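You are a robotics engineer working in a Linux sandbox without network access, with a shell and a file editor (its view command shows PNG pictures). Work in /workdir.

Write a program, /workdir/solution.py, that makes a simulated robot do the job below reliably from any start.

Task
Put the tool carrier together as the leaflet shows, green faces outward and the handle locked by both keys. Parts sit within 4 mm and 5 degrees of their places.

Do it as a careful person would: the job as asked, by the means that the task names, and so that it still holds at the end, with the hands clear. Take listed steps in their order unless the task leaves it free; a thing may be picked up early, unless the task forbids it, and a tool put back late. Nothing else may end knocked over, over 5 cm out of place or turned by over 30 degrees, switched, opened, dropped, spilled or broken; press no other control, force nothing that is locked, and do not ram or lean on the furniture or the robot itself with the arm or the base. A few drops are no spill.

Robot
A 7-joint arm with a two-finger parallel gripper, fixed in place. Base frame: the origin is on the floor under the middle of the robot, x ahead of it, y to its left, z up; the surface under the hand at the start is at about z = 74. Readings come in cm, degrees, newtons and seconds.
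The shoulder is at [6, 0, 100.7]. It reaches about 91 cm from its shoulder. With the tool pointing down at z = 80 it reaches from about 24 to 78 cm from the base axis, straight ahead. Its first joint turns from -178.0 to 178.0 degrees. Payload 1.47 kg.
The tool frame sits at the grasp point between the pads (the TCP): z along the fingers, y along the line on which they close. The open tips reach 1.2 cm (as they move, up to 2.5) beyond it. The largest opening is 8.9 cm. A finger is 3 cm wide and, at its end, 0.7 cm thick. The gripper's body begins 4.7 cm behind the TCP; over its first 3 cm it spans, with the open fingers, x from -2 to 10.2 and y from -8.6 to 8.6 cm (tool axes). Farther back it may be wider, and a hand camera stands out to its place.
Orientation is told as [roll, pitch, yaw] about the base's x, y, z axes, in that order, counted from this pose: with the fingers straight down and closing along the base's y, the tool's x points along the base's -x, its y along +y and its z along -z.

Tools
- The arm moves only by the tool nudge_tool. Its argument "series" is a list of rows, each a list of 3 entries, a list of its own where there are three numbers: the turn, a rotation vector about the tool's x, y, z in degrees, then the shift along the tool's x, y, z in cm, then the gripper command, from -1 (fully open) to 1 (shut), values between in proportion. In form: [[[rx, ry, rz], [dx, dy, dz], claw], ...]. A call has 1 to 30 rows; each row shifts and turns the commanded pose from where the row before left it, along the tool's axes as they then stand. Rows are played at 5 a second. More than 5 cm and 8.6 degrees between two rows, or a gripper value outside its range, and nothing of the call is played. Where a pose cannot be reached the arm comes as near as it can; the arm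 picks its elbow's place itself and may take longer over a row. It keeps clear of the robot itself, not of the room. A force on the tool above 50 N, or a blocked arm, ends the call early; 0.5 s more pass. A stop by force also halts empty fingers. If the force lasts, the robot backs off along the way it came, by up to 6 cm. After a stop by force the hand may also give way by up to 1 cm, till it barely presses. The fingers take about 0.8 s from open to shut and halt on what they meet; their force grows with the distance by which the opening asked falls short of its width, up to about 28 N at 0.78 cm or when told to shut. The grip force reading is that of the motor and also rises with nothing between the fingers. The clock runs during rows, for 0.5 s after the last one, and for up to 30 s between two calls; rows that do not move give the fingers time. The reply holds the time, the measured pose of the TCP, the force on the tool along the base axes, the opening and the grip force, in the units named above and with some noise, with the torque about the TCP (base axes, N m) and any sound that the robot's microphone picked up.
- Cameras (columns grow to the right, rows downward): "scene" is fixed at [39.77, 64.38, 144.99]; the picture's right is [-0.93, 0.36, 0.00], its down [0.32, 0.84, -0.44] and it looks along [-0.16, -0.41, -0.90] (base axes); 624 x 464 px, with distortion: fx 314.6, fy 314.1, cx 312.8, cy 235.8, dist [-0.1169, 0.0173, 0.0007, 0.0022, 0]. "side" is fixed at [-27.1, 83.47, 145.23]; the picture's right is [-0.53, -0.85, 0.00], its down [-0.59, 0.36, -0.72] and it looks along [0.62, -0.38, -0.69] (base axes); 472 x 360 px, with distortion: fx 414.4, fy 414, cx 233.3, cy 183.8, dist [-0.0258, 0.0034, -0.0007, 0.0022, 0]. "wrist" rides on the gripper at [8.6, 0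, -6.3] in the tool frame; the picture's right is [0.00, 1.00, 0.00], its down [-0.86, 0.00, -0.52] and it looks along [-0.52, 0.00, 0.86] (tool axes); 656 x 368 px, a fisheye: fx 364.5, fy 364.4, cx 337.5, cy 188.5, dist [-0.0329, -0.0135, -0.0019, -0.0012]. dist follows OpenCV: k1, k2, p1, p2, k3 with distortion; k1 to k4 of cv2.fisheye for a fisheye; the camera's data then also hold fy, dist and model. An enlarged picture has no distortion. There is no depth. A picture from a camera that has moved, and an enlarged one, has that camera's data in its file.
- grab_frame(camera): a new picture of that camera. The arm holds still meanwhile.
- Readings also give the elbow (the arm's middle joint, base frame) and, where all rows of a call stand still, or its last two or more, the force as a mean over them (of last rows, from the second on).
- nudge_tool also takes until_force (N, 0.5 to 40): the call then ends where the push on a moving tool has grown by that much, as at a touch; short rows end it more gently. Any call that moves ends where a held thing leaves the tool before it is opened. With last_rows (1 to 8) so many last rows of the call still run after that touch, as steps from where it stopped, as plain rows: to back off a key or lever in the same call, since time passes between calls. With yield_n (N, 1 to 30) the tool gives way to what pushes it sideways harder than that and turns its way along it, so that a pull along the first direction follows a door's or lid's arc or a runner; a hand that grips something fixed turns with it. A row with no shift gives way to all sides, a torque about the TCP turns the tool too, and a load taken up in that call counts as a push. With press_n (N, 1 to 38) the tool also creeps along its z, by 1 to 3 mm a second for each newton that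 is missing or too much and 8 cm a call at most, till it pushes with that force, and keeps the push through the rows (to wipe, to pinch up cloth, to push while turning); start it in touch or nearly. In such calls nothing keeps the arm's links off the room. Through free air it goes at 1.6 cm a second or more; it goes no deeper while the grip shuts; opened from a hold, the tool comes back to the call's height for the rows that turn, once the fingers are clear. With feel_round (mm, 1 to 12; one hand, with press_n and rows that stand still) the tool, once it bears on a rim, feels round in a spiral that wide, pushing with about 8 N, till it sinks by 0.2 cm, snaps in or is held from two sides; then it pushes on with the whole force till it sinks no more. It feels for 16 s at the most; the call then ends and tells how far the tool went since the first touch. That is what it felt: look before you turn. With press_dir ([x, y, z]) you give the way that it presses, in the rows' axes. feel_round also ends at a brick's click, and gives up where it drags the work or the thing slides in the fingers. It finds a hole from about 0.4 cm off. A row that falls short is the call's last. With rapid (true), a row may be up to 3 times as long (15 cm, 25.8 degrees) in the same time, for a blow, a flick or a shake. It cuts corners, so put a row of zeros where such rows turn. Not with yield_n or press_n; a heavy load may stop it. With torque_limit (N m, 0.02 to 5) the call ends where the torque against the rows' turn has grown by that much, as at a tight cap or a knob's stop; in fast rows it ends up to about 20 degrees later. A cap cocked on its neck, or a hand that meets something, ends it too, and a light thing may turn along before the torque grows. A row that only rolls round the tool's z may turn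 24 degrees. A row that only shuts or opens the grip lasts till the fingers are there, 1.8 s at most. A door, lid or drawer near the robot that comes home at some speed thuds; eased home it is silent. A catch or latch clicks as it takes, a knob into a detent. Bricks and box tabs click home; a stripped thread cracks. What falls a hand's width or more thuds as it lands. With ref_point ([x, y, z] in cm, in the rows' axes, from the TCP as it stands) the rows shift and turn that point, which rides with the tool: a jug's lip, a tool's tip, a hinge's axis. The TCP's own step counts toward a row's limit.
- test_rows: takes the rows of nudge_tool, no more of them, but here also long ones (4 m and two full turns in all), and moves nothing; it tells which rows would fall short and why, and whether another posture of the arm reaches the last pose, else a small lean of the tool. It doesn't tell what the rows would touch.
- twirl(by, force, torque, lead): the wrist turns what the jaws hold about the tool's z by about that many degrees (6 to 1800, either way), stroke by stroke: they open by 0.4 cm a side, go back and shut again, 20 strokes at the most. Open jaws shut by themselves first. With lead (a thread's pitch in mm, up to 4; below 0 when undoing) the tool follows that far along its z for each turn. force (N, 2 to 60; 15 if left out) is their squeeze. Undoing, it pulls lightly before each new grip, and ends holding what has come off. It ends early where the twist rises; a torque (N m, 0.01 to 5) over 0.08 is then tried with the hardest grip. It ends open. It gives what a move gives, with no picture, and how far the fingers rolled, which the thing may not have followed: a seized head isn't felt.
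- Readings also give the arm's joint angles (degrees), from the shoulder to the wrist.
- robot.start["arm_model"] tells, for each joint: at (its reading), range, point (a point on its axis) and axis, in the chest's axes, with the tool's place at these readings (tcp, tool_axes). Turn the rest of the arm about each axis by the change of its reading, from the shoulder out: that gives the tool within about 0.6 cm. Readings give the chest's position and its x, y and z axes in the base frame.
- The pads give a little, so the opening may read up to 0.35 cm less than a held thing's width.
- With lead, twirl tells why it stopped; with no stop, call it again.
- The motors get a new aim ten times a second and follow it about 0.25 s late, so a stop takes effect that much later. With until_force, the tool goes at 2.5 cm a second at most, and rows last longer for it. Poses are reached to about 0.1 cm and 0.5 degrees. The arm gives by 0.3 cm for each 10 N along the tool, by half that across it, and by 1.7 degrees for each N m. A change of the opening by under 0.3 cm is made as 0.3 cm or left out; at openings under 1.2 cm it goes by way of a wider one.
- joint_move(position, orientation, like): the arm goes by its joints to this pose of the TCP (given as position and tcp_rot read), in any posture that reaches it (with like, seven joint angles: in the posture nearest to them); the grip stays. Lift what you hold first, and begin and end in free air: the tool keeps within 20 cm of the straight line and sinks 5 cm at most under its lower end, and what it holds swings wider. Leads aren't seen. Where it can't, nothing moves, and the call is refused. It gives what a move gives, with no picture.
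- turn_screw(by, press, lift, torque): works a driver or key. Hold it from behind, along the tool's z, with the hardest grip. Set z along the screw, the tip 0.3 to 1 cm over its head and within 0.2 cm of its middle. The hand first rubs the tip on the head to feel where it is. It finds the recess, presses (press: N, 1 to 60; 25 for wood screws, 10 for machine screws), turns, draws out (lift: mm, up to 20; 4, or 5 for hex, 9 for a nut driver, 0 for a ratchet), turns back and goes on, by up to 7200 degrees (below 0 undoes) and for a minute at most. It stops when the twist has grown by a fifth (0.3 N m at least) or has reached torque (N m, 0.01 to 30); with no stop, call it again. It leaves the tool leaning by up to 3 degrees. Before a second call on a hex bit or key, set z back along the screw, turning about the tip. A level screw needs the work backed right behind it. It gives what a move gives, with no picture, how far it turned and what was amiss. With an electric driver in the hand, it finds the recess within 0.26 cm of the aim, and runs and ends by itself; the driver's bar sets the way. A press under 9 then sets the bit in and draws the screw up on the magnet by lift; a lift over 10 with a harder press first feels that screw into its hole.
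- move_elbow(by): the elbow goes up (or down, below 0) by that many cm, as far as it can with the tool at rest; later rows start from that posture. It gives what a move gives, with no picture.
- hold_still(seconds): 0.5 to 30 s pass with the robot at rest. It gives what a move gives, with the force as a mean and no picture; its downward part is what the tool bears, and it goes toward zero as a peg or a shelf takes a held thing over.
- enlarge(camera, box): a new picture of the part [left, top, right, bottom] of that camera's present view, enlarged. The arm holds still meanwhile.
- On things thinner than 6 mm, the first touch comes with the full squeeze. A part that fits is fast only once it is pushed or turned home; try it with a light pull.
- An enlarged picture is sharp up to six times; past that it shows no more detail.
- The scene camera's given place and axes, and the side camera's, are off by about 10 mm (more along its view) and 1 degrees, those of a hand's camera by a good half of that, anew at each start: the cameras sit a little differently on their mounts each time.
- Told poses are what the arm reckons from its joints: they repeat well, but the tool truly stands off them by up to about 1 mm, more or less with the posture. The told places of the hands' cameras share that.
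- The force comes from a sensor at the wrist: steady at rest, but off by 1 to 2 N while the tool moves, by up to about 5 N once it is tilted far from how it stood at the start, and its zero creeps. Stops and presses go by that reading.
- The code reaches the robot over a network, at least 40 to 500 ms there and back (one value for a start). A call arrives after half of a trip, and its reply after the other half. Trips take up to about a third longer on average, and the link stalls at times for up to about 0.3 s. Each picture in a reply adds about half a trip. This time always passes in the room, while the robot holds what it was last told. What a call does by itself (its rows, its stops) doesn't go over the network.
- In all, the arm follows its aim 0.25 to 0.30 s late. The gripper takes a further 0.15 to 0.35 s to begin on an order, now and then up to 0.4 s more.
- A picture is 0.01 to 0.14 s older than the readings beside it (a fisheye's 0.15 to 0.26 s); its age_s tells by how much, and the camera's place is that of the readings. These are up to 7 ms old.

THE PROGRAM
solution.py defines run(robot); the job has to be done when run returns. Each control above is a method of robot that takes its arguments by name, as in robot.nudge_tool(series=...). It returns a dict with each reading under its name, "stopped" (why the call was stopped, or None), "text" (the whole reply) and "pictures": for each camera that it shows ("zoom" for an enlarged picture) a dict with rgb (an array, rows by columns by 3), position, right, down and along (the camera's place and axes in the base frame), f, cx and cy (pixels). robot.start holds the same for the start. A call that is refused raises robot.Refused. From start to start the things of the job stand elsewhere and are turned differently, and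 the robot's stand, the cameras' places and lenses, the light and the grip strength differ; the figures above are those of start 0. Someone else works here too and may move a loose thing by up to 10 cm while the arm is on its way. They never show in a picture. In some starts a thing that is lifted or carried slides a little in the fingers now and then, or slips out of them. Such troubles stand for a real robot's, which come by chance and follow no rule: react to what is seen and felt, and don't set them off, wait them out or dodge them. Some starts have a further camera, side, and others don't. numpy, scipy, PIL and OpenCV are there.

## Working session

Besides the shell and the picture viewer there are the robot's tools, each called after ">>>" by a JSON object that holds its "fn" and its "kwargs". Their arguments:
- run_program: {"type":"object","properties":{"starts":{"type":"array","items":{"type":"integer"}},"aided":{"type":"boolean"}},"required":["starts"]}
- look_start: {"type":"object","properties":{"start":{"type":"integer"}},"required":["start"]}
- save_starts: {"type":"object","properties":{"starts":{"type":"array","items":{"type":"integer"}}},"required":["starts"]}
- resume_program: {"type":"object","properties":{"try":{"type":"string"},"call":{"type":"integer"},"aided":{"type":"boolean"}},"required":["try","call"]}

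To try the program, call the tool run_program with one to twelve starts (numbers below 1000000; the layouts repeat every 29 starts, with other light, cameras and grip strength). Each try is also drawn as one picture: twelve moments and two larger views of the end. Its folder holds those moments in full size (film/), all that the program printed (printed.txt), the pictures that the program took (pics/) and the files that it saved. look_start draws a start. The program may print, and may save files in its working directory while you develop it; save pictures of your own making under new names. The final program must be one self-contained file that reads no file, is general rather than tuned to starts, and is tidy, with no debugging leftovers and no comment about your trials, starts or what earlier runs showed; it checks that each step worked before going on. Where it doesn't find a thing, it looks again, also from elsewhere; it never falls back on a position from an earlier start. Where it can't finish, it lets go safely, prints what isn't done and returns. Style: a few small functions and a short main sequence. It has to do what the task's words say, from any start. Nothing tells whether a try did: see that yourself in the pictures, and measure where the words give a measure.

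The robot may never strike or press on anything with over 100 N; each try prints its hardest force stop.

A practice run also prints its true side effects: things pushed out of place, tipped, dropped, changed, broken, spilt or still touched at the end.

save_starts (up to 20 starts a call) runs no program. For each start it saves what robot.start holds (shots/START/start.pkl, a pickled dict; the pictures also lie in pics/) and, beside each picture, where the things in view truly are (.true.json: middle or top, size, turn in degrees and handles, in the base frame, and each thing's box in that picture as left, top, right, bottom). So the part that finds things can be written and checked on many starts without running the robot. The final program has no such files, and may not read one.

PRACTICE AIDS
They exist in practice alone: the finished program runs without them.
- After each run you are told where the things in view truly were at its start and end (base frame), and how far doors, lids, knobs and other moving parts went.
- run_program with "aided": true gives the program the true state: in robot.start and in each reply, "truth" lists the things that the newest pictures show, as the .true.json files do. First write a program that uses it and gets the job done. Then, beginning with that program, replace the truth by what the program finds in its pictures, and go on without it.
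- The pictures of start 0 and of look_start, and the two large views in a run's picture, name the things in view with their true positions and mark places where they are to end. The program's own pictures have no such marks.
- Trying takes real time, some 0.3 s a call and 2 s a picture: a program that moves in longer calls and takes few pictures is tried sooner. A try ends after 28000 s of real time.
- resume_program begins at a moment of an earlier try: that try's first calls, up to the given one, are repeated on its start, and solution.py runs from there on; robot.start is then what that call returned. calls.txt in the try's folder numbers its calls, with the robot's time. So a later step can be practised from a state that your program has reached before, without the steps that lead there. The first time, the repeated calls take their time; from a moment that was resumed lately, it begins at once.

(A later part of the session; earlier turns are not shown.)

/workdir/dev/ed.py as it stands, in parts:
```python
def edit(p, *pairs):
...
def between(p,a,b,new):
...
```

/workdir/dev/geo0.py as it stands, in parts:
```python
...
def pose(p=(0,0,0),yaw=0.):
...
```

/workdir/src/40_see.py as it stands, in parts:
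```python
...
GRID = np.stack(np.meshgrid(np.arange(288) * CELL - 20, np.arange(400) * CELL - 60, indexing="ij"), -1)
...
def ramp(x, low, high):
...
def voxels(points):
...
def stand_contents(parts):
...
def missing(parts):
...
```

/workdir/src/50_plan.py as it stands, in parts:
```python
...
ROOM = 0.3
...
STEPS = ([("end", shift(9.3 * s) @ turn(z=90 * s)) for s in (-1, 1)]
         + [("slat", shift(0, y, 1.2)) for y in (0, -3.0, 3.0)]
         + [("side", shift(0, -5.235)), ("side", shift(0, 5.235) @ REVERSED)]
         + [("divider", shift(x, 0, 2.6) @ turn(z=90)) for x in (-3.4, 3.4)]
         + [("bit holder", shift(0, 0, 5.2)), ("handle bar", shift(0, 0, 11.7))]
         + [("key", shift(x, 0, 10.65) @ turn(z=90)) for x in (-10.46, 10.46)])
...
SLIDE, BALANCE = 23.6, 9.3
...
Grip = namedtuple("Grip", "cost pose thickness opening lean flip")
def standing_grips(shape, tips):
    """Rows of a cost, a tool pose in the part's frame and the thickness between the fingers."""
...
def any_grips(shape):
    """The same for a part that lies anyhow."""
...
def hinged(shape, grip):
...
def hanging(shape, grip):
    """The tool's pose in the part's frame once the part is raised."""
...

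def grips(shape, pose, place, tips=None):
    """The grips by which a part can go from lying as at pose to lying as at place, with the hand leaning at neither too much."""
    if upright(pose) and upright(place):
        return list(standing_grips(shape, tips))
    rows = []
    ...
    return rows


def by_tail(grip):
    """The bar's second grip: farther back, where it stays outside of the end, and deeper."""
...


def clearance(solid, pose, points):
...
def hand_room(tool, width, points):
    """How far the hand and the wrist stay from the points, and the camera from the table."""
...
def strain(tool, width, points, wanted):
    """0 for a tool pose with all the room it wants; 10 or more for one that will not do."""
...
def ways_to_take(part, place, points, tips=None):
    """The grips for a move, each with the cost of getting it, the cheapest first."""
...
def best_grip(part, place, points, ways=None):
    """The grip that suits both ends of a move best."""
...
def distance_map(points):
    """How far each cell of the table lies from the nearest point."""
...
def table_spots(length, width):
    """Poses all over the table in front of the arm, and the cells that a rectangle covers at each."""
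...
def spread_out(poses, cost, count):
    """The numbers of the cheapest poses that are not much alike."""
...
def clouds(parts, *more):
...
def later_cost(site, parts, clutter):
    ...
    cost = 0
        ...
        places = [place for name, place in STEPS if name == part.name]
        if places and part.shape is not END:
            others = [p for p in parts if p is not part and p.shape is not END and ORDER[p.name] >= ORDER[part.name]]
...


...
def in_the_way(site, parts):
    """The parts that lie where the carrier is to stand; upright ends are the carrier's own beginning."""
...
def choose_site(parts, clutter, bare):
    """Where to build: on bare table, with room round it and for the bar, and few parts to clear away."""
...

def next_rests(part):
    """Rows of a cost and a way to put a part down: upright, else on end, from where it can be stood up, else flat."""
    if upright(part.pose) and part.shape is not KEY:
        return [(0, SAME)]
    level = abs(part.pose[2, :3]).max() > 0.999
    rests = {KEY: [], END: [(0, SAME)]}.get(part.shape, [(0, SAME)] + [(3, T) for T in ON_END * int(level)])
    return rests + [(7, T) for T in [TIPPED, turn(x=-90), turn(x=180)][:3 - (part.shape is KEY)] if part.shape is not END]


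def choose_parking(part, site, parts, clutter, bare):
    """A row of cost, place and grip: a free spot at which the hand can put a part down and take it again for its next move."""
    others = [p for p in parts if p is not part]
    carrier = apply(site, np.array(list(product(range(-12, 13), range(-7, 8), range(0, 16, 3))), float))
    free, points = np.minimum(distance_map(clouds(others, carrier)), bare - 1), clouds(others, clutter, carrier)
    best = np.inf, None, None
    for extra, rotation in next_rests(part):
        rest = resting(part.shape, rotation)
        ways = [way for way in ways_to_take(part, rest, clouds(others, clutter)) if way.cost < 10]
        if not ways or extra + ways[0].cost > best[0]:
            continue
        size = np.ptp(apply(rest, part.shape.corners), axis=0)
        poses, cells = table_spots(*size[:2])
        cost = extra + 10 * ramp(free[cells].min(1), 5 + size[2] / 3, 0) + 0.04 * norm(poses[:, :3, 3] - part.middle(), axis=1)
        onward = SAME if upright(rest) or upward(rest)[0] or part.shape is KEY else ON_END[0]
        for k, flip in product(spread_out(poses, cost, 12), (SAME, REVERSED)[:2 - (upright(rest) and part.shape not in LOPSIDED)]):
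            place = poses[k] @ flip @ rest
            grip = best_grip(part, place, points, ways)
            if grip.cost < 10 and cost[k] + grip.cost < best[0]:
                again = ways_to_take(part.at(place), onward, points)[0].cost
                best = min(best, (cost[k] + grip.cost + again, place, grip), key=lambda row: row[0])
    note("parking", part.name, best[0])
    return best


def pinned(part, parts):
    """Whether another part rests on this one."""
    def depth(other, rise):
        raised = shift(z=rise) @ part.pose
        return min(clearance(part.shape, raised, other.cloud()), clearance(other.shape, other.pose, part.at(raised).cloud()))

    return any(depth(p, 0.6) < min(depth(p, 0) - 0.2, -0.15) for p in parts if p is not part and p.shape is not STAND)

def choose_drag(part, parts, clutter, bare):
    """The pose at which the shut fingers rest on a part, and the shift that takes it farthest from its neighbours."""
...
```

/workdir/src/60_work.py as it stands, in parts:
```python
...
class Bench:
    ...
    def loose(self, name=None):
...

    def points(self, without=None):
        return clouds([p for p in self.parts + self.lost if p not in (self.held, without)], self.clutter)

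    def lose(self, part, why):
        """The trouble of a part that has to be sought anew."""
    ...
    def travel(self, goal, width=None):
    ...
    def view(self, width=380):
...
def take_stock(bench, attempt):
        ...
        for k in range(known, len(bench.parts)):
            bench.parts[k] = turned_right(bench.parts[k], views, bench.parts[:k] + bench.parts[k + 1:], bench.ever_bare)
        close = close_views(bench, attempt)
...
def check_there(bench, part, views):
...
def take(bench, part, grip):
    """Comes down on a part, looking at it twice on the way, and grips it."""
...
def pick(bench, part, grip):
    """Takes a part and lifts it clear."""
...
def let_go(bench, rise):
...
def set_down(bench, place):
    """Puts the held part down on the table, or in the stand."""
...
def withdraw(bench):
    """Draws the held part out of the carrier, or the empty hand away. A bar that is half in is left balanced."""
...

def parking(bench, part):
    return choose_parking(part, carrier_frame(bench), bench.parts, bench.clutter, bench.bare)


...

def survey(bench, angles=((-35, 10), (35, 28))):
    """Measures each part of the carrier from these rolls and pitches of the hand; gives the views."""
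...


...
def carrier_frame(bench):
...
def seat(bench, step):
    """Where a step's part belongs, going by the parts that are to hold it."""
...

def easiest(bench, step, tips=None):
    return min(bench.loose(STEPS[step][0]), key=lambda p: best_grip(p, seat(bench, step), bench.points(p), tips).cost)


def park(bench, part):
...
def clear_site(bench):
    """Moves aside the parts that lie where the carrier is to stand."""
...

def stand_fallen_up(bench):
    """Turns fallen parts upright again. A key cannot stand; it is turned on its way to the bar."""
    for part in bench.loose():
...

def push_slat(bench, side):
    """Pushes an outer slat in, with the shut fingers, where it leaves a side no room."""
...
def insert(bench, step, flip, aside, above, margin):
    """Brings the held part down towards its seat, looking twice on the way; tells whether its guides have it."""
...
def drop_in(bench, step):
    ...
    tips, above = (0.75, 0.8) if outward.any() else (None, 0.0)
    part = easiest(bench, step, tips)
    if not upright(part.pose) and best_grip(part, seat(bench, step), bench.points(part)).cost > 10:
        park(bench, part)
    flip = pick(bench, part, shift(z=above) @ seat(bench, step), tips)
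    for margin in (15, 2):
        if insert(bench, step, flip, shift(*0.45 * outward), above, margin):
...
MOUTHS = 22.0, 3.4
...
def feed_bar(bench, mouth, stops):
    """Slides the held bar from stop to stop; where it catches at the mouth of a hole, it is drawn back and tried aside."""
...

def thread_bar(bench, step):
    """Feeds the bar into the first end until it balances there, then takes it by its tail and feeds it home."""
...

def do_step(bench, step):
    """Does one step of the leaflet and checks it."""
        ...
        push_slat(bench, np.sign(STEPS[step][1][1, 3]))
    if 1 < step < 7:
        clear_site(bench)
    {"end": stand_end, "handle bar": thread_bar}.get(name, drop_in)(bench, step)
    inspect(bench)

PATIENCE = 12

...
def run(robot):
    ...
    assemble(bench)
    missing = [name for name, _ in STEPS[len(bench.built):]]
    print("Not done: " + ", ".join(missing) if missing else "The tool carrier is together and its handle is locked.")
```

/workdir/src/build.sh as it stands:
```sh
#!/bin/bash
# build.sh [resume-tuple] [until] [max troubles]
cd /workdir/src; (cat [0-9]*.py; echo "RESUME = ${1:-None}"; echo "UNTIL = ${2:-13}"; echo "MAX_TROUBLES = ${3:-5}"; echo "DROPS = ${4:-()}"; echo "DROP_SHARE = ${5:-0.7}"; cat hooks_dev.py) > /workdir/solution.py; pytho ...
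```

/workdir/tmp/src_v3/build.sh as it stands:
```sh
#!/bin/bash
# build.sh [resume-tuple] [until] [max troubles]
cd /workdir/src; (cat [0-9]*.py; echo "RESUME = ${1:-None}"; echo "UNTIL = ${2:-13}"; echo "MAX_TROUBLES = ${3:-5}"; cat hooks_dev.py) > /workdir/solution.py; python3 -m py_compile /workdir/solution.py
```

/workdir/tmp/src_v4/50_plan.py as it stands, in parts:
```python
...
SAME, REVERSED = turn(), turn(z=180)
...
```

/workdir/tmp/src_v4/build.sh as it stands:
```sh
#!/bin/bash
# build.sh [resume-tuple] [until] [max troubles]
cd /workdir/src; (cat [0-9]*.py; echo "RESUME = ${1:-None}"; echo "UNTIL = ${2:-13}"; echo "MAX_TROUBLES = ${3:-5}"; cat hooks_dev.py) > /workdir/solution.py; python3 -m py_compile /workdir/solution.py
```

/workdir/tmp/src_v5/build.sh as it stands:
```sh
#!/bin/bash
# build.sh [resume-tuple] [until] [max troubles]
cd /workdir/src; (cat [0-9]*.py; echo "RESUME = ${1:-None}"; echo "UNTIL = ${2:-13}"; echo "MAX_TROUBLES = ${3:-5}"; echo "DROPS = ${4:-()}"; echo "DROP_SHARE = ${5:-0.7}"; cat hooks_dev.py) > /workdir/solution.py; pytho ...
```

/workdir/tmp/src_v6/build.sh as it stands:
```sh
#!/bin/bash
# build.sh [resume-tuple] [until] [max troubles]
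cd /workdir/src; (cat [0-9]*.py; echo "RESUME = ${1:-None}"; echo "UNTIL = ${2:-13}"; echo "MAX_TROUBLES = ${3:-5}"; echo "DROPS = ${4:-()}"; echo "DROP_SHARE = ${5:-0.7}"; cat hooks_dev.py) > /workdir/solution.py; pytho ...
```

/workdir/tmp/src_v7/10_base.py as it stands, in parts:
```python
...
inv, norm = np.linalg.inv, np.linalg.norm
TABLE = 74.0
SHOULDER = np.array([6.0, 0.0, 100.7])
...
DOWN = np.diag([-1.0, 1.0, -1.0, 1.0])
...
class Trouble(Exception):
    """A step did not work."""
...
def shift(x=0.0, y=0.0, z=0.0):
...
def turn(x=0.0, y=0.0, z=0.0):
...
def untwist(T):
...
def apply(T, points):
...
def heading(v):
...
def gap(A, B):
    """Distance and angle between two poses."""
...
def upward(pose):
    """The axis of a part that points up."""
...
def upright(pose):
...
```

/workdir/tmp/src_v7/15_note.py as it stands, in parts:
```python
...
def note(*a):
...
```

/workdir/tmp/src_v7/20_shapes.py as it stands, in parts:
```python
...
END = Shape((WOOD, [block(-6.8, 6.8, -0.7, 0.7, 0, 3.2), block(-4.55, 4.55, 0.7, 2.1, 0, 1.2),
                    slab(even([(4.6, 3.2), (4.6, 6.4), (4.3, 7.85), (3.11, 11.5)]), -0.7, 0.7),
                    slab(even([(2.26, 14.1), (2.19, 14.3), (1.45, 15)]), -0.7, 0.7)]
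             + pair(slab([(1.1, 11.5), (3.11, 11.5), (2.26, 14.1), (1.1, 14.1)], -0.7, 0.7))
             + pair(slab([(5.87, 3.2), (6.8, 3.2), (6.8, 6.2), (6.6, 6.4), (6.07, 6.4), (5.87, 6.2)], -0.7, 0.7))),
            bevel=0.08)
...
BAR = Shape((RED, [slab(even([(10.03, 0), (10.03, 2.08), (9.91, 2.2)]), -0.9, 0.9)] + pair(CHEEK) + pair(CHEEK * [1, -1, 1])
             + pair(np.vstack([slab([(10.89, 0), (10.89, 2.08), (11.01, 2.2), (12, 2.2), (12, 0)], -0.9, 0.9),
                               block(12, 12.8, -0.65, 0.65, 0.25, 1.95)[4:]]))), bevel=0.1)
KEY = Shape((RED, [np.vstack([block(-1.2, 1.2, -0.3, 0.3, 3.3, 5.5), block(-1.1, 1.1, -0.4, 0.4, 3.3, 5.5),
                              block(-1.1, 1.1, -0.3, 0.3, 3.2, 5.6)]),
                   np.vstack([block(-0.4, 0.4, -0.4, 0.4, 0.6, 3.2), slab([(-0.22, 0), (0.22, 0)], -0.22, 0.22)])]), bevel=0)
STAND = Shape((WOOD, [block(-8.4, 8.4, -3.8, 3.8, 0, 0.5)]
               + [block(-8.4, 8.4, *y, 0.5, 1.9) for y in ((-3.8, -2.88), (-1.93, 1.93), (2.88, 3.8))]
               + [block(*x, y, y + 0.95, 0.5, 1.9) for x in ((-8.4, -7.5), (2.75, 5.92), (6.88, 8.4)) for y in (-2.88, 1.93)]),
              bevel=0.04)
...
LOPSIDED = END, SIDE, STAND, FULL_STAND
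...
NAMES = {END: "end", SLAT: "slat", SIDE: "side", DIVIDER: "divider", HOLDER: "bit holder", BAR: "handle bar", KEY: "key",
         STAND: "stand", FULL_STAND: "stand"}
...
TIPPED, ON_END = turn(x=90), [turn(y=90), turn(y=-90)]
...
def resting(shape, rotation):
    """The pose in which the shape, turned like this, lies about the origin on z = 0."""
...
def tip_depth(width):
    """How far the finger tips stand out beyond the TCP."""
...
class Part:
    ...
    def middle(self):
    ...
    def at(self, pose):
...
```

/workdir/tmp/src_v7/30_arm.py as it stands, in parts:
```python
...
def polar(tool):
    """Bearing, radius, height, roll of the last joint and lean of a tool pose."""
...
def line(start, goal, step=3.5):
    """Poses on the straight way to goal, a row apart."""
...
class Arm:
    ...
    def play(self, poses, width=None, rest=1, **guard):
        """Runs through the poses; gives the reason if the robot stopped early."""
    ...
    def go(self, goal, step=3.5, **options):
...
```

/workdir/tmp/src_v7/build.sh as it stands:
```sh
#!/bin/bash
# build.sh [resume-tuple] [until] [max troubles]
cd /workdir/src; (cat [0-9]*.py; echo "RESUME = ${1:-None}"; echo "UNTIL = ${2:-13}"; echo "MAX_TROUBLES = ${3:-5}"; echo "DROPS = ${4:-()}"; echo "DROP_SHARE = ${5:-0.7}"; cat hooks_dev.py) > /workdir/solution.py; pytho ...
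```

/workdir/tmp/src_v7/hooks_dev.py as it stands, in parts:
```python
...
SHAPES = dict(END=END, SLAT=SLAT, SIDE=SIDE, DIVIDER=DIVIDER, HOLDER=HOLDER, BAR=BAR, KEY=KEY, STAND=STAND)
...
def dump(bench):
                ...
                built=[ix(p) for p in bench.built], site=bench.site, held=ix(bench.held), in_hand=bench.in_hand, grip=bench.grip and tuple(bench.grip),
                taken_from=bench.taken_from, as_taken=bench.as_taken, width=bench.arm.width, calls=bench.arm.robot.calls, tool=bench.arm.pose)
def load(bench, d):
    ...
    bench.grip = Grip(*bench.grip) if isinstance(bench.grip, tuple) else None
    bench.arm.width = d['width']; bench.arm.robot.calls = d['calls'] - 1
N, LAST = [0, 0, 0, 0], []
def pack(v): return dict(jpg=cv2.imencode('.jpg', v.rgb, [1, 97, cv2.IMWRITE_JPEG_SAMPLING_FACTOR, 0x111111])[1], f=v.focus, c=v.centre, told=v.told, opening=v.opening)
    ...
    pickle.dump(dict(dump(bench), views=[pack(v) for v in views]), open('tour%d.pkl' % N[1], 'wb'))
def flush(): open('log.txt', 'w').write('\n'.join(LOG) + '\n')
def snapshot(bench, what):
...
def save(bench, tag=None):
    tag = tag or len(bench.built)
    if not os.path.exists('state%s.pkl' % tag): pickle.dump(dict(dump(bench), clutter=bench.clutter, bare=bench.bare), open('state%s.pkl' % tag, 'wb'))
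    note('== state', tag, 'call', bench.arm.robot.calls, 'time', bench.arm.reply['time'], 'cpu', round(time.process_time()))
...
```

```bash
cd /workdir; python3 - <<'E'
import sys; sys.path.insert(0,'dev')
from ed import *
between('50_plan.py','def grips(','def by_tail(','''def lean_of(pose, grip):
    return np.degrees(np.arccos(np.clip(-pose[2, :3] @ grip[:3, 2], -1, 1)))


def lands(shape, grip, place):
    """Whether a part held like this can be put down as at place: with the fingers beside it and the hand above it."""
    grip = hanging(shape, grip)
    return lean_of(place, grip) < 55 and abs(place[2, :3] @ grip[:3, 1]) < 0.2


def grips(shape, pose, place, tips=None):
    """The grips by which a part can go from lying as at pose to lying as at place."""
    if upright(pose) and upright(place):
        return list(standing_grips(shape, tips))
    rows = []
    for cost, grip, width in any_grips(shape):
        leans, askew = np.array([lean_of(pose, grip), lean_of(place, hanging(shape, grip))]), abs(pose[2, :3] @ grip[:3, 1])
        if leans[0] < 55 and askew < (0.2 if hinged(shape, grip) else 0.65) and lands(shape, grip, place):
            rows.append((cost + 0.4 * ((leans / 45) ** 2).sum() + 2 * askew, grip, width))
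    return rows


''')
between('50_plan.py','def next_rests(','def choose_drag(','''def next_rests(part):
    """Rows of a cost and a way to put a part down: upright, else on end, from where it can be stood up, else flat."""
    flat = [(7, TIPPED), (7, turn(x=-90))]
    if part.shape is KEY:
        return flat + [(9, ON_END[0]), (9, ON_END[1])]
    if upright(part.pose) or part.shape is END:
        return [(0, SAME)]
    level = abs(part.pose[2, :3]).max() > 0.999
    return [(0, SAME)] + [(3, T) for T in ON_END if level] + flat + [(7, turn(x=180))]


def choose_parking(part, site, others, clutter, bare, held=None):
    """A row of cost, place and grip: a free spot at which the hand can put a part down and take it again for its next move."""
    carrier = apply(site, np.array(list(product(range(-12, 13), range(-7, 8), range(0, 16, 3))), float))
    free, points = np.minimum(distance_map(clouds(others, carrier)), bare - 1), clouds(others, clutter, carrier)
    best = np.inf, None, None
    for extra, rotation in next_rests(part):
        rest = resting(part.shape, rotation)
        ways = [held._replace(cost=0)] if held else ways_to_take(part, rest, clouds(others, clutter))
        ways = [way for way in ways if way.cost < 10 and lands(part.shape, way.pose, rest)]
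        if not ways or extra + ways[0].cost > best[0]:
            continue
        size = np.ptp(apply(rest, part.shape.corners), axis=0)
        poses, cells = table_spots(*size[:2])
        cost = extra + 10 * ramp(free[cells].min(1), 5 + size[2] / 3, 0) + 0.04 * norm(poses[:, :3, 3] - part.middle(), axis=1)
        onward = SAME if upright(rest) or upward(rest)[0] or part.shape is KEY else ON_END[0]
        for k, flip in product(spread_out(poses, cost, 12), (SAME, REVERSED)[:2 - (upright(rest) and part.shape not in LOPSIDED)]):
            place = poses[k] @ flip @ rest
            grip = best_grip(part, place, points, ways)
            if grip.cost < 10 and cost[k] + grip.cost < best[0]:
                again = ways_to_take(part.at(place), onward, points)[0].cost
                best = min(best, (cost[k] + grip.cost + again, place @ grip.flip, grip), key=lambda row: row[0])
    note("parking", part.name, best[0])
    return best


def lying_on(part, parts):
    """The parts that rest on this one."""
    def depth(other, rise):
        raised = shift(z=rise) @ part.pose
        return min(clearance(part.shape, raised, other.cloud()), clearance(other.shape, other.pose, part.at(raised).cloud()))

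    return [p for p in parts if p is not part and depth(p, 0.6) < min(depth(p, 0) - 0.2, -0.15)]


def blocking(part, movable, fixed):
    """The movable parts that keep the hand from the best grip that the fixed points allow."""
    ways = [way for _, rest in next_rests(part) for way in ways_to_take(part, rest, fixed) if way.cost < 10]
    options = [[p for p in movable if p is not part and hand_room(part.pose @ way.pose, way.opening, p.cloud()) < 0.1]
               for way in sorted(ways, key=lambda way: way.cost)[:20]]
    return min(options, key=len, default=[])


''')
between('50_plan.py','def choose_drag(',None,'''def choose_drag(part, others, clutter, bare):
    """The pose at which the shut fingers rest on a part, and the shift that takes it away from its neighbours and into reach."""
    free = np.minimum(distance_map(clouds(others)), 2) + np.minimum(bare, 2) - 0.02 * abs(norm(GRID - SHOULDER[:2], axis=2) - 50)
    points, cloud = clouds(others, clutter), part.cloud()
    top = cloud[norm(cloud[:, :2] - part.middle()[:2], axis=1) < 1.5, 2].max()
    spot, options = shift(*part.middle()[:2], top) @ turn(z=heading(part.middle() - SHOULDER)), []
    for way, yaw, lean in product((turn(z=angle)[:3, 0] for angle in range(0, 360, 20)), range(0, 360, 45), (0, 30)):
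        tool = spot @ turn(y=-lean) @ turn(z=yaw) @ DOWN @ shift(z=-tip_depth(0) - lean / 30)
        room = np.mean([free[voxels(cloud + t * way)[:2]].mean() for t in (1, 2.5, 5)])
        options.append((sum(strain(shift(*t * way) @ tool, 0, points, 1.0) for t in (0, 5)) + lean / 15 - 10 * room, tool, 5 * way))
    return min(options, key=lambda option: option[0])[1:]
''')
edit('50_plan.py',("if places and part.shape is not END:","if places and part.shape is not END and upright(part.pose):"))
edit('60_work.py',
("""    def points(self, without=None):""","""    def movable(self):
        return [p for p in self.loose() if p.shape is not STAND]

    def others(self, part):
        return [p for p in self.parts if p is not part]

    def points(self, without=None):"""),
("bench.parts[:k] + bench.parts[k + 1:]","bench.others(bench.parts[k])"))
between('60_work.py','def parking(','def survey(','''def parking(bench, part, held=None):
    """A place for a part and the grip to take it there; None for both if the hand has no room."""
    return choose_parking(part, carrier_frame(bench), bench.others(bench.held or part), bench.clutter, bench.bare, held)[1:]


def spare_place(bench):
    """Where the held part can wait: a key in the stand, anything else on the table."""
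    part = bench.held.at(bench.taken_from)
    if part.shape is KEY and upright(part.pose):
        holes = [p.pose @ flip for p in stand_contents(bench.parts) if p.shape is KEY for flip in (SAME, REVERSED)]
        return min(holes, key=lambda hole: gap(hole, part.pose) @ np.array([1, 0.02]))
    place = parking(bench, part, bench.grip)[0]
    return part.pose if place is None else place


def free_hand(bench):
    """Puts a held part aside, or else down where it is, and takes the hand away."""
    with suppress(Trouble):
        withdraw(bench)
        if bench.held:
            set_down(bench, spare_place(bench))
    with suppress(Trouble):
        if bench.held:
            bench.arm.go(shift(z=TABLE - bench.held.cloud()[:, 2].min() - 1) @ bench.arm.pose, 0.4, until_force=3)
            let_go(bench, 5)


def drag(bench, part):
    """Draws a part aside under the shut fingers."""
    arm = bench.arm
    tool, way = choose_drag(part, bench.others(part), bench.clutter, bench.bare)
    note("drag", part.name, tool[:3, 3], way, polar(tool))
    bench.travel(shift(z=4) @ tool, 0)
    check_there(bench, part, [bench.view()])
    arm.go(shift(z=-2) @ tool, 0.2, until_force=2)
    arm.play(line(arm.pose, shift(*way) @ arm.pose, 0.25), press_n=4, press_dir=(-tool[2, :3]).tolist())
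    note("  dragged", arm.pose[:3, 3], arm.force)
    arm.go(shift(z=6) @ arm.pose, 1)
    part.pose = shift(*way) @ part.pose
    raise bench.lose(part, "had to be drawn free")


def tidy(bench, part, waiting=()):
    """One move towards having a part stand free: it is parked, or else what hems it in is, or else it is dragged."""
    hemming = lying_on(part, bench.movable())
    if not hemming:
        place, grip = parking(bench, part)
        if grip:
            pick(bench, part, grip)
            return set_down(bench, place)
        hemming = blocking(part, bench.movable(), clouds([p for p in bench.parts if p not in bench.movable()], bench.clutter))
    note("hemmed", part.name, [p.name for p in hemming])
    for other in hemming:
        if other not in waiting:
            return tidy(bench, other, (*waiting, part))
    drag(bench, part)


def fetch(bench, parts, place, tips=None):
    """Lifts the handiest of these parts so that it can go to the place, after turning and freeing it if need be."""
    parts = in_the_way(carrier_frame(bench), parts) or parts
    for _ in range(10):
        options = []
        for part in parts:
            if (upright(part.pose) or part.shape is KEY) and not lying_on(part, bench.movable()):
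                ways = [way for way in ways_to_take(part, place, bench.points(part), tips) if way.cost < 10]
                options.append((best_grip(part, place, bench.points(part), ways), part))
        grip, part = min(options, key=lambda option: option[0].cost, default=(None, None))
        if grip and grip.cost < (np.inf if upright(part.pose) else 10):
            pick(bench, part, grip)
            return part
        tidy(bench, min(parts, key=lambda p: len(lying_on(p, bench.movable())) - abs(upward(p.pose)[0]) / 2))
    raise Trouble(f"the {parts[0].name} cannot be got at")


''')
between('60_work.py','def easiest(','def push_slat(','''def clear_site(bench, name):
    """Moves aside the parts that lie where the carrier is to stand, but for one of this name."""
    for _ in range(10):
        parts = in_the_way(carrier_frame(bench), bench.loose())
        wanted = [p for p in parts if p.name == name][:1]
        if len(parts) == len(wanted):
            return
        tidy(bench, next(p for p in parts if p not in wanted))


def stand_end(bench, step):
    """Stands an end at the site, the second one a little wide to let the slats in."""
    ends = bench.loose("end")
    for end in ends * 4:
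        if not upright(end.pose):
            tidy(bench, end)
    if step == 0:
        first, bench.site = choose_site(bench.parts, bench.clutter, bench.bare)
        ends = [first]
    clear_site(bench, "end")
    place = seat(bench, step) @ shift(y=-ROOM * step)
    part = fetch(bench, ends, place)
    set_down(bench, place)
    bench.built.append(part)


''')
edit('60_work.py',
("""    part = easiest(bench, step, tips)
    if not upright(part.pose) and best_grip(part, seat(bench, step), bench.points(part)).cost > 10:
        park(bench, part)
    flip = pick(bench, part, shift(z=above) @ seat(bench, step), tips)
""","""    part = fetch(bench, bench.loose(name), shift(z=above) @ seat(bench, step), tips)
    flip = bench.grip.flip
"""),
("""    stand_fallen_up(bench)
""","""    if step > 1:
        clear_site(bench, name)
"""),
("""    if 1 < step < 7:
        clear_site(bench)
""",""))
between('60_work.py','def thread_bar(','def do_step(','''def tail_grip(bench, bar):
    """The best grip on the end of the bar that sticks out of the carrier."""
    out = (bar.middle() - carrier_frame(bench)[:3, 3]) @ bar.pose[:3, 0]
    options = [Grip(cost + sum(strain(bar.pose @ shift(x) @ by_tail(grip), 3.8, bench.points(bar), 0.7) for x in (0, -out)),
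                    by_tail(grip), width, 3.8, 0, SAME) for cost, grip, width in standing_grips(BAR, None) if grip[0, 3] * out > 0]
    return min(options, key=lambda option: option.cost)


def thread_bar(bench, step):
    """Feeds the bar into the first end until it balances there, then takes it by its tail and feeds it home."""
    bar = bench.loose("handle bar")[0]
    if abs(bar.middle()[2] - seat(bench, step)[2, 3] - 1.1) > 0.8 or not upright(bar.pose):
        fetch(bench, [bar], seat(bench, step))
        start = seat(bench, step) @ bench.grip.flip @ shift(np.sign(bench.grip.pose[0, 3]) * SLIDE)
        bench.travel(start @ inv(bench.in_hand))
        feed_bar(bench, MOUTHS[0], (21.3, 15.0, BALANCE))
        let_go(bench, 2)
    take(bench, bar, tail_grip(bench, bar))
    feed_bar(bench, MOUTHS[1], (4.7, 2.7, 1.3, 0.0))
    bench.built.append(bar)
    let_go(bench, 3)


''')
edit('60_work.py',("PATIENCE = 12","PATIENCE = 20"),
('''    missing = [name for name, _ in STEPS[len(bench.built):]]
    print("Not done: " + ", ".join(missing) if missing else''','''    left = [name for name, _ in STEPS[len(bench.built):]]
    print("Not done: " + ", ".join(left) if left else'''))
edit('hooks_dev.py',
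("def flush():","""def keep_close(bench, views):
    pickle.dump(dict(views=[pack(v) for v in views], lost=[(p.name, p.pose) for p in bench.lost], ever_bare=bench.ever_bare), open('close%d.pkl' % N[1], 'wb'))
def note_stock(bench):
    tr = bench.arm.robot.truth; pickle.dump(tr, open('truth%d.pkl' % N[1], 'wb'))
    note('mount', untwist(bench.mount), len(bench.parts), 'missing', [NAMES[s] for s in missing(bench.parts)])
    for p in bench.loose():
        ts = [t for t in tr if p.name.split()[-1] in t['name'].split()[-1]]
        tilt = np.degrees(np.arccos(np.clip(p.pose[2, 2], -1, 1)))
        t = min(ts, key=lambda t: norm(p.middle() - t['centre'])) if ts else dict(centre=p.middle(), tilt=tilt)
        e = norm(p.middle() - t['centre'])
        if p.shape is not STAND and (e > 0.3 or tilt > 2 or t['tilt'] > 2): note('  STOCK', p.name, p.middle(), p.pose[2, :3], 'err', e, 'tilt', tilt, t['tilt'])
    flush()
def flush():"""),
("taken_from=bench.taken_from, as_taken","lost=[(p.name, [k for k, v in SHAPES.items() if v is p.shape][0], p.pose) for p in bench.lost], taken_from=bench.taken_from, as_taken"),
("    bench.arm.width = d['width']","    bench.lost = [Part(n, SHAPES[k], T) for n, k, T in d.get('lost', [])]; bench.ever_bare = d.get('ever_bare', d.get('bare', np.zeros(1)) > 0)\n    bench.arm.width = d['width']"),
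("clutter=bench.clutter, bare=bench.bare)","clutter=bench.clutter, bare=bench.bare, ever_bare=bench.ever_bare)"))
E
bash src/build.sh; cd dev; cat ld.py; cat > t_plan.py <<'E'
from tour import *
for a in sys.argv[1:]:
    s,k=map(int,a.split(',')); run='043_start%d'%s
    st=pickle.load(open(f'../runs/{run}/state0.pkl','rb'))
    parts=[Part(n,SHAPES[x],T) for n,x,T in pickle.load(open(f'../runs/{run}/found{k}.pkl','rb'))]
    mov=[p for p in parts if p.shape is not STAND]; site=st['site']
    for p in mov:
        if p.pose[2,2]>0.999: continue
        t0=time.time(); oth=[q for q in parts if q is not p]
        on=lying_on(p,mov); direct=''
        if p.shape is KEY or upright(p.pose):
            place=site@dict(STEPS)[p.name]; direct='direct %.1f'%best_grip(p,place,clouds(oth,st['clutter'])).cost
        c,place,g=choose_parking(p,site,oth,st['clutter'],st['bare'])
        out='park %.1f to %s lean %.0f,%.0f at %s w %.1f/%.1f'%(c,upward(place),lean_of(p.pose,g.pose),lean_of(place,hanging(p.shape,g.pose)),(g.pose@shift(z=tip_depth(g.thickness)))[:3,3].round(1),g.thickness,g.opening) if g else 'BLOCKED '+str([q.name for q in blocking(p,mov,clouds([q for q in parts if q.shape is STAND],st['clutter']))])
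        print(a,p.name,p.pose[2,:3].round(2),'on',[q.name for q in on],direct,out,'%.0fs'%(time.time()-t0),flush=True)
E
export OMP_NUM_THREADS=1; (python3 t_plan.py 3,4 7,3 12,4 > ../tmp/h1.txt 2>&1 &); python3 t_plan.py 16,4 22,4 26,4 > ../tmp/h2.txt 2>&1; sleep 20; cat ../tmp/h1.txt ../tmp/h2.txt
```

```text
import sys,pickle; sys.path.insert(0,'/workdir')
from solution import *
import solution as S
class Dummy: pass
def bench_from(path):
    d=pickle.load(open(path,'rb'))
    b=Bench.__new__(Bench); b.arm=Dummy(); b.arm.robot=Dummy(); S.load(b,d); b.arm.pose=d['tool']; b.arm.opening=d['width']
    if b.clutter is None: b.clutter=np.zeros((0,3))
    return b,d
def unpack(p,mount):
    T=p['told']; rgb=cv2.imdecode(p['jpg'],1)
    return View(dict(rgb=rgb,f=p['f'],cx=p['c'][0],cy=p['c'][1],position=T[:3,3],right=T[:3,0],down=T[:3,1],along=T[:3,2]),p['opening'],mount)
np.set_printoptions(precision=2,suppress=True,linewidth=150)
3,4 key [-0.  1. -0.] on [] direct 1.5 park 8.0 to [0. 1. 0.] lean 0,0 at [ 0.  -0.2  4.4] w 2.4/4.4 2s
3,4 key [-0.07 -0.25  0.96] on [] direct 0.0 park 10.5 to [-0. -1. -0.] lean 37,38 at [ 0.  -0.7  3.4] w 2.4/4.4 1s
3,4 divider [-0.  1. -0.] on []  park 12.9 to [0. 1. 0.] lean 0,0 at [-2.9 -0.2  1.9] w 3.8/4.7 3s
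3,4 divider [-0.15 -0.02  0.99] on [] direct 13.2 park 4.8 to [0. 0. 1.] lean 17,25 at [-2.   0.   2.3] w 0.8/2.8 2s
7,3 divider [0.06 0.02 1.  ] on [] direct 0.0 park 3.7 to [0. 0. 1.] lean 28,25 at [-2.   0.   2.3] w 0.8/2.8 2s
7,3 side [ 0. -1.  0.] on []  park 13.6 to [-1. -0. -0.] lean 38,52 at [ 1.  -0.5 -3.2] w 6.4/8.4 7s
7,3 end [-0.  1.  0.] on []  park 8.4 to [0. 0. 1.] lean 0,16 at [ 0.  -0.5 11.6] w 7.1/8.0 1s
7,3 side [-0.02  0.94  0.33] on []  park 24.5 to [0. 1. 0.] lean 43,38 at [-6.   0.8  3.2] w 6.4/7.3 3s
12,4 bit holder [ 0. -0. -1.] on []  BLOCKED ['slat'] 2s
12,4 side [ 0.   -0.95  0.3 ] on []  park 17.5 to [-0. -1. -0.] lean 18,0 at [0.  0.4 3.2] w 6.4/8.4 4s
12,4 key [ 0. -1. -0.] on [] direct 11.9 park 10.7 to [-0. -1. -0.] lean 15,15 at [ 0.4 -0.2 -2.8] w 5.6/7.6 2s
12,4 divider [0. 1. 0.] on []  park 9.0 to [-1. -0. -0.] lean 45,45 at [-1.8  0.9 -1.9] w 3.8/5.8 5s
12,4 side [-0.    0.96  0.3 ] on []  BLOCKED ['side'] 1s
12,4 key [0.79 0.61 0.09] on [] direct 13.5 BLOCKED [] 2s
12,4 divider [ 0.03  0.75 -0.66] on []  BLOCKED [] 0s
12,4 end [ 0.  1. -0.] on ['side']  BLOCKED ['side', 'side'] 0s
16,4 bit holder [-0.  0. -1.] on []  park 9.3 to [1. 0. 0.] lean 45,45 at [-1.1  0.   0.3] w 2.4/3.3 12s
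16,4 handle bar [-0.   -1.    0.02] on []  park 12.9 to [-1. -0. -0.] lean 45,45 at [ 1.1 -0.4 -1.1] w 2.2/4.2 11s
16,4 side [0. 1. 0.] on []  park 20.1 to [0. 1. 0.] lean 0,0 at [-5.  -0.4  3.2] w 6.4/8.4 5s
16,4 divider [-0.02 -0.94  0.34] on ['key']  BLOCKED [] 0s
16,4 key [0.02 0.27 0.96] on [] direct 0.7 park 11.4 to [0. 1. 0.] lean 29,45 at [0.  0.9 3.3] w 2.4/3.3 5s
16,4 side [ 0.  1. -0.] on ['handle bar']  park 15.2 to [1. 0. 0.] lean 38,52 at [-6.   0.8  3.2] w 6.4/8.4 7s
16,4 key [ 0.8  -0.04  0.6 ] on [] direct 13.2 park 13.1 to [1. 0. 0.] lean 22,15 at [-0.6  0.   4. ] w 0.8/2.8 2s
16,4 divider [-0.12 -0.02  0.99] on [] direct 12.3 park 4.9 to [0. 0. 1.] lean 18,25 at [-2.4  0.   2.3] w 0.8/2.8 1s
22,4 bit holder [-0. -0. -1.] on []  park 11.5 to [-1. -0. -0.] lean 38,52 at [2.2 0.  0.1] w 2.4/4.4 7s
22,4 side [-0.01  0.95  0.33] on []  park 19.6 to [0. 1. 0.] lean 24,15 at [-0.4 -0.   3.2] w 6.4/8.4 7s
22,4 key [0.02 0.26 0.97] on [] direct 20.0 park 10.3 to [0. 1. 0.] lean 30,45 at [0.  0.9 3.3] w 2.4/4.4 1s
22,4 key [ 1.    0.03 -0.  ] on [] direct 12.1 BLOCKED [] 0s
26,4 side [0.12 0.99 0.  ] on []  park 18.8 to [0. 1. 0.] lean 8,15 at [-0.4 -0.   3.2] w 6.4/8.4 4s
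26,4 key [ 0.   -0.26  0.96] on [] direct 0.2 park 11.3 to [-0. -1. -0.] lean 37,38 at [ 0.  -0.7  3.4] w 2.4/4.4 3s
26,4 divider [-0.15 -0.02  0.99] on [] direct 0.4 park 4.1 to [0. 0. 1.] lean 16,25 at [-2.4  0.   2.3] w 0.8/2.8 2s
26,4 side [-0.    0.96 -0.27] on []  park 18.1 to [0. 1. 0.] lean 16,0 at [-5.  -0.4  3.2] w 6.4/8.4 8s
26,4 divider [ 0.03 -0.04 -1.  ] on []  park 12.4 to [-0. -0. -1.] lean 3,0 at [2.9 0.  2.2] w 0.8/2.8 3s
26,4 key [-0.04  0.21  0.98] on [] direct 0.2 park 11.4 to [0. 1. 0.] lean 33,45 at [0.  0.9 3.3] w 2.4/4.4 3s
26,4 end [-0.  1. -0.] on ['side', 'side']  park 8.9 to [0. 0. 1.] lean 0,16 at [ 0.  -0.5 11.6] w 7.1/8.9 1s
```

```bash
cd /workdir; bash src/build.sh None 13 14 "('end','slat','side','divider','bit holder','handle bar','key')" 0.6; cat dev/lg.sh
```

```text
#!/bin/bash
# lg.sh run from to [extra exclude]
sed -n "/$2/,/$3/p" /workdir/runs/$1/log.txt | grep -v "   go\|STOP.*changed by\|   also\|refit end\|confirm\|detect\|elbow${4:+\\|$4}" | sed 's/  */ /g; s/\[ /[/g; s/-0\. /0 /g; s/ 0\. / 0 /g;s/\([^0-9]\)0\./\1./g' | cut -c1-150
```

>>> {"fn": "run_program", "kwargs": {"starts": [1,5,9,13], "aided": true}}

```text
start 1: the program ran to its end; ended at 2467 s after 1012 calls; force stops 0; side effects: tt side0 is still touched; picture: runs/044_start1/film.png
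truly, at the start (base frame, cm): carrier end middle [54.0, 8.3, 81.5], turned -97.0 degrees; carrier end middle [64.9, -11.1, 81.5], turned 151.0 degrees; floor slat middle [50.4, -26.5, 74.7], turned 1.0 degrees; floor slat middle [47.1, -37.1, 74.7], turned -167.0 degrees; floor slat middle [49.0, -12.3, 74.7], turned -12.0 degrees; carrier side middle [57.1, 24.3, 77.2], turned 3.0 degrees; carrier divider middle [38.7, 7.4, 76.4], turned 0.0 degrees; handle key middle [38.7, -1.4, 77.3], turned 0.0 degrees; carrier side middle [55.0, 30.0, 77.2], turned -177.0 degrees; carrier divider middle [43.5, 7.3, 76.4], turned 0.0 degrees; handle key middle [43.5, -1.5, 77.3], turned 0.0 degrees; bit holder middle [60.4, 2.3, 74.8], turned 171.0 degrees; handle bar middle [54.0, 18.4, 75.1], turned -6.0 degrees; slotted stand middle [41.1, 5.0, 74.9], turned -90.0 degrees
truly, at the end (base frame, cm): carrier end middle [41.0, -25.8, 81.5], turned 44.0 degrees; carrier end middle [53.3, -13.7, 81.5], turned -135.0 degrees; floor slat middle [47.0, -19.6, 75.9], turned -135.0 degrees; floor slat middle [49.1, -21.7, 75.9], turned -135.0 degrees; floor slat middle [44.9, -17.5, 75.9], turned 45.0 degrees; carrier side middle [58.5, 22.6, 74.6], turned -4.0 degrees; carrier divider middle [38.7, 7.4, 76.4], turned 0.0 degrees; handle key middle [38.7, -1.4, 77.3], turned 0.0 degrees; carrier side middle [53.4, 13.0, 75.8], turned 165.0 degrees; carrier divider middle [43.5, 7.2, 76.4], turned 0.0 degrees; handle key middle [43.5, -1.5, 77.3], turned 0.0 degrees; bit holder middle [60.4, 2.3, 74.8], turned 171.0 degrees; handle bar middle [54.0, 18.4, 75.1], turned -6.0 degrees; slotted stand middle [41.1, 5.0, 74.9], turned -90.0 degrees; carrier leaflet middle [85.5,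 4.5, 87.3], turned -85.0 degrees
Step 1: the slat slipped out of the fingers.
Step 1: the slat is not where it was.
Step 1: the end slipped out of the fingers.
Step 6: the side slipped out of the fingers.
Step 6: the side is in the way of the fingers.
Step 6: the side is in the way of the fingers.
Step 6: the side is in the way of the fingers.
Step 6: the side is in the way of the fingers.
Step 6: the side is in the way of the fingers.
Step 6: the side is in the way of the fingers.
Step 6: the side is in the way of the fingers.
Step 6: the side is in the way of the fingers.
Step 6: the side is in the way of the fingers.
Step 6: the side is in the way of the fingers.

start 5: the program did not end by itself; ended at 285 s after 126 calls; force stops 0; side effects: none; picture: runs/044_start5/film.png
truly, at the start (base frame, cm): carrier end middle [30.6, 50.0, 81.5], turned -40.0 degrees; carrier end middle [56.9, 29.3, 81.5], turned -135.0 degrees; floor slat middle [54.2, 40.4, 74.7], turned -33.0 degrees; floor slat middle [39.3, 21.6, 74.7], turned 71.0 degrees; floor slat middle [52.7, 7.7, 74.7], turned -139.0 degrees; carrier side middle [24.9, 58.0, 77.2], turned 22.0 degrees; carrier divider middle [23.5, 31.7, 76.4], turned 52.0 degrees; handle key middle [30.4, 26.3, 77.3], turned 52.0 degrees; carrier side middle [10.7, 55.3, 77.2], turned -132.0 degrees; carrier divider middle [26.4, 35.5, 76.4], turned 52.0 degrees; handle key middle [33.4, 30.1, 77.3], turned 52.0 degrees; bit holder middle [42.0, 37.2, 74.8], turned -64.0 degrees; handle bar middle [15.2, 66.7, 75.1], turned 49.0 degrees; slotted stand middle [26.9, 32.1, 74.9], turned -38.0 degrees
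truly, at the end (base frame, cm): carrier end middle [23.1, 57.2, 76.8], turned -60.0 degrees; carrier end middle [56.9, 29.3, 81.5], turned -135.0 degrees; floor slat middle [54.2, 40.4, 74.7], turned -33.0 degrees; floor slat middle [39.3, 21.6, 74.7], turned 71.0 degrees; floor slat middle [52.7, 7.7, 74.7], turned -139.0 degrees; carrier side middle [24.1, 60.4, 74.6], turned 30.0 degrees; carrier divider middle [23.5, 31.7, 76.4], turned 52.0 degrees; handle key middle [30.4, 26.3, 77.3], turned 52.0 degrees; carrier side middle [8.1, 57.3, 76.8], turned -133.0 degrees; carrier divider middle [26.4, 35.5, 76.4], turned 52.0 degrees; handle key middle [33.4, 30.1, 77.3], turned 52.0 degrees; bit holder middle [42.0, 37.2, 74.8], turned -64.0 degrees; handle bar middle [15.1, 66.8, 75.1], turned 49.0 degrees; slotted stand middle [26.9, 32.1, 74.9], turned -38.0 degrees; carrier leaflet middle [55.9, 64.0, 87.3], turned -36.0 degrees
Step 1: the end slipped out of the fingers.

start 9: the program ran to its end; ended at 3003 s after 1167 calls; force stops 0; side effects: tt side0 is still touched; picture: runs/044_start9/film.png
truly, at the start (base frame, cm): carrier end middle [29.1, 58.2, 81.5], turned -24.0 degrees; carrier end middle [61.9, 29.8, 81.5], turned -119.0 degrees; floor slat middle [37.8, 47.4, 74.7], turned 36.0 degrees; floor slat middle [44.3, 23.3, 74.7], turned 3.0 degrees; floor slat middle [55.5, 13.8, 74.7], turned 80.0 degrees; carrier side middle [18.7, 59.3, 77.2], turned 38.0 degrees; carrier divider middle [19.5, 40.5, 76.4], turned 51.0 degrees; handle key middle [26.3, 34.9, 77.3], turned 51.0 degrees; carrier side middle [19.6, 70.5, 77.2], turned -125.0 degrees; carrier divider middle [22.5, 44.2, 76.4], turned 51.0 degrees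; handle key middle [29.3, 38.6, 77.3], turned 51.0 degrees; bit holder middle [40.1, 36.7, 74.8], turned -163.0 degrees; handle bar middle [6.9, 66.9, 75.1], turned 42.0 degrees; slotted stand middle [22.9, 40.8, 74.9], turned -39.0 degrees; carrier leaflet middle [55.6, 62.5, 87.3], turned -38.0 degrees
truly, at the end (base frame, cm): carrier end middle [62.8, 35.3, 81.5], turned -85.0 degrees; carrier end middle [64.3, 18.2, 81.5], turned 95.0 degrees; floor slat middle [63.7, 26.8, 75.9], turned 95.0 degrees; floor slat middle [60.7, 26.5, 75.9], turned 95.0 degrees; floor slat middle [66.7, 27.1, 75.9], turned -85.0 degrees; carrier side middle [19.9, 60.2, 74.6], turned 40.0 degrees; carrier divider middle [19.5, 40.5, 76.4], turned 51.0 degrees; handle key middle [26.3, 34.9, 77.3], turned 51.0 degrees; carrier side middle [68.8, 27.3, 77.2], turned 95.0 degrees; carrier divider middle [22.5, 44.2, 76.4], turned 51.0 degrees; handle key middle [29.3, 38.6, 77.3], turned 51.0 degrees; bit holder middle [40.1, 36.7, 74.8], turned -163.0 degrees; handle bar middle [6.8, 66.9, 75.1], turned 42.0 degrees; slotted stand middle [22.9, 40.8, 74.9], turned -39.0 degrees; carrier leaflet middle [55.7, 62.6, 87.3], turned -39.0 degrees
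Step 1: the end slipped out of the fingers.
Step 1: the slat is not where it was.
Step 1: the slat slipped out of the fingers.
Step 6: the side is in the way of the fingers.
Step 6: the side is not where it was.
Step 6: the side is in the way of the fingers.
Step 6: the side is in the way of the fingers.
Step 6: the side is in the way of the fingers.
Step 6: the side is in the way of the fingers.
Step 6: the side is in the way of the fingers.
Step 6: the side is in the way of the fingers.
Step 6: the side slipped out of the fingers.
Step 7: the side is not in the fingers.
Step 7: the side is in the way of the fingers.

start 13: the program ran to its end; ended at 1934 s after 910 calls; force stops 0; side effects: tt handle was dropped, not set down; tt end0 was dropped, not set down; tt side1 was dropped, not set down; picture: runs/044_start13/film.png
truly, at the start (base frame, cm): carrier end middle [54.0, 18.9, 81.5], turned -101.0 degrees; carrier end middle [58.7, -17.8, 81.5], turned -165.0 degrees; floor slat middle [39.9, -7.1, 74.7], turned -6.0 degrees; floor slat middle [41.6, -19.7, 74.7], turned -128.0 degrees; floor slat middle [58.0, 5.9, 74.7], turned 51.0 degrees; carrier side middle [48.5, 24.8, 77.2], turned 1.0 degrees; carrier divider middle [37.2, 16.0, 76.4], turned 2.0 degrees; handle key middle [37.6, 7.3, 77.3], turned 2.0 degrees; carrier side middle [54.8, 35.1, 77.2], turned -166.0 degrees; carrier divider middle [42.0, 16.3, 76.4], turned 2.0 degrees; handle key middle [42.4, 7.5, 77.3], turned 2.0 degrees; bit holder middle [35.3, 0.8, 74.8], turned 178.0 degrees; handle bar middle [50.3, 46.8, 75.1], turned 1.0 degrees; slotted stand middle [39.7, 13.7, 74.9], turned -88.0 degrees
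truly, at the end (base frame, cm): carrier end middle [58.1, 6.6, 81.5], turned -83.0 degrees; carrier end middle [60.2, -10.5, 81.5], turned 97.0 degrees; floor slat middle [62.2, -1.5, 75.9], turned -83.0 degrees; floor slat middle [59.2, -1.9, 75.9], turned 97.0 degrees; floor slat middle [56.2, -2.2, 75.9], turned 97.0 degrees; carrier side middle [64.4, -1.2, 77.2], turned 97.0 degrees; carrier divider middle [59.5, -5.3, 78.5], turned 97.0 degrees; handle key middle [60.5, -12.3, 87.5], turned -83.0 degrees; carrier side middle [54.0, -2.6, 77.2], turned -83.0 degrees; carrier divider middle [58.7, 1.4, 78.5], turned 97.0 degrees; handle key middle [57.8, 8.5, 87.5], turned 98.0 degrees; bit holder middle [59.1, -1.9, 80.0], turned 97.0 degrees; handle bar middle [59.2, -1.9, 86.8], turned -83.0 degrees; carrier leaflet middle [80.7, 6.7, 87.3], turned -86.0 degrees; soccer ball middle [73.5, -27.3, 84.2], turned -84.0 degrees; slotted stand middle [39.7, 13.8, 74.9], turned -87.0 degrees
truly, parts that move: third grey pliers jaw turns from 0 (shut) to 28 (open) degrees: 13.1 at the start, 13.1 to 13.1 on the way, 13.1 at the end
Step 1: the end slipped out of the fingers.
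Step 1: the slat slipped out of the fingers.
Step 6: the side slipped out of the fingers.
Step 8: the divider slipped out of the fingers.
Step 8: the key slipped out of the fingers.
Step 10: the bit holder slipped out of the fingers.
Step 11: the handle bar slipped out of the fingers.
The tool carrier is together and its handle is locked.
```

```bash
cd /workdir; ls runs/044_start5 | head -30; tail -5 runs/044_start5/printed.txt; tail -8 runs/044_start5/log.txt | cut -c1-200; dev/lg.sh 044_start1 "DEVDROP side" "state T7" "refit\|there"; dmesg 2>/dev/null | tail -3
```

```text
calls.txt
close2.pkl
film
film.png
log.txt
pics
printed.txt
snap001.pkl
snap002.pkl
solution.py
state0.pkl
stateT1.pkl
tour1.pkl
tour2.pkl
truth1.pkl
Step 1: the end slipped out of the fingers.
  there end 0.82 #2
   go [ 0.04 -0.01  0.03  0.03 -0.19  0.09] [-0.1  0.2  0.1] 
  grip 1.41 1.40 [-0.3  0.2  0. ]
   go [ 0.    0.04 -0.    0.   -0.    0.  ] [-0.2  0.2 -1. ] 
   go [-0.02  0.04 -0.04 -0.   -0.   -0.  ] [-0.2  0.1 -0.1] 
DEVDROP end 1 [ 30.23  50.39 110.03]
TROUBLE 0 the end slipped out of the fingers
== state T1 call 47 time 106.80 cpu 18
DEVDROP side 9 [53.94 16.73 103.68]
TROUBLE 5 the side slipped out of the fingers
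== state T4 call 360 time 782.80 cpu 76
tour 5 call 400
carrier [(.83), (.83), (.74), (.73), (.79)]
hunt [('side', (.85))]
hunt [('side', (.84))]
mount [-.4 -.5 .37 .24 -.18 -.29] 14 missing []
 STOCK side [53.39 13.08 75.76] [.1 -1. 0 ] err .09 tilt 89.91 91
 STOCK side [57. 22.73 74.64] [. 1. .] err .05 tilt 90.00 90
 inspect slat .76 moved [.01 .02 0 . 0 -.07] off [.13 .19 0 .01 -.01 -.06] #39
== state 5 call 419 time 942.30 cpu 131
true_end [. .03 0 -.23 0 .03]
push_slat 4.37
parking side 12.45
pick side .76 [. -1.56 -3.2 ] [.1 -1. 0 ] 8.40 0 [21.34 52.82 77.31 143.54 3.26 4.56]
 sight side [-.05 -.01 -.01 0 .03 0 ]
TROUBLE 5 the side is in the way of the fingers
== state T5 call 425 time 960.30 cpu 135
tour 6 call 465
carrier [(.85), (.84), (.73), (.76), (.8)]
hunt [('side', (.88))]
mount [-.35 -.5 .32 .22 -.24 -.3 ] 14 missing []
 STOCK side [56.99 22.74 74.69] [. 1. .] err .10 tilt 90.00 90
 STOCK side [53.37 13.13 75.88] [.1 -1. 0 ] err .09 tilt 90.02 91
 inspect slat .80 moved [.02 .03 .01 0 . -.15] off [.1 .19 0 0 -.01 .15] #42
== state 5 call 483 time 1106.90 cpu 161
true_end [.01 .04 -.03 -.13 0 .02]
push_slat 4.35
parking side 7.27
pick side .80 [-.31 2.08 -3.2 ] [. 1. .] 8.40 0 [29.64 58.92 76.77 -34.36 -25.41 -37.16]
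 sight side [-.06 -.02 .02 0 .04 -.02]
TROUBLE 5 the side is in the way of the fingers
== state T6 call 488 time 1122.10 cpu 165
tour 7 call 526
carrier [(.8), (.85), (.73), (.8), (.81)]
hunt [('side', (.9))]
mount [-.37 -.51 .4 .24 -.21 -.32] 14 missing []
 STOCK side [53.38 13.1 75.83] [.1 -1. 0 ] err .04 tilt 90.02 91
 STOCK side [57.5 22.77 74.57] [. 1. .] err .08 tilt 90.00 90
 inspect slat .81 moved [.03 0 .02 0 . -.17] off [.13 .2 0 -.01 -.02 -.21] #45
== state 5 call 545 time 1266.90 cpu 191
true_end [.02 .03 -.01 -.19 0 -.11]
push_slat 4.36
parking side 14.89
pick side .83 [-.11 -1.9 -3.2 ] [.1 -1. 0 ] 8.40 0 [21.27 52.94 77.71 143.57 12.25 16.56]
 sight side [.03 .01 -.05 0 .02 -.01]
TROUBLE 5 the side is in the way of the fingers
== state T7 call 551 time 1283.50 cpu 194
```

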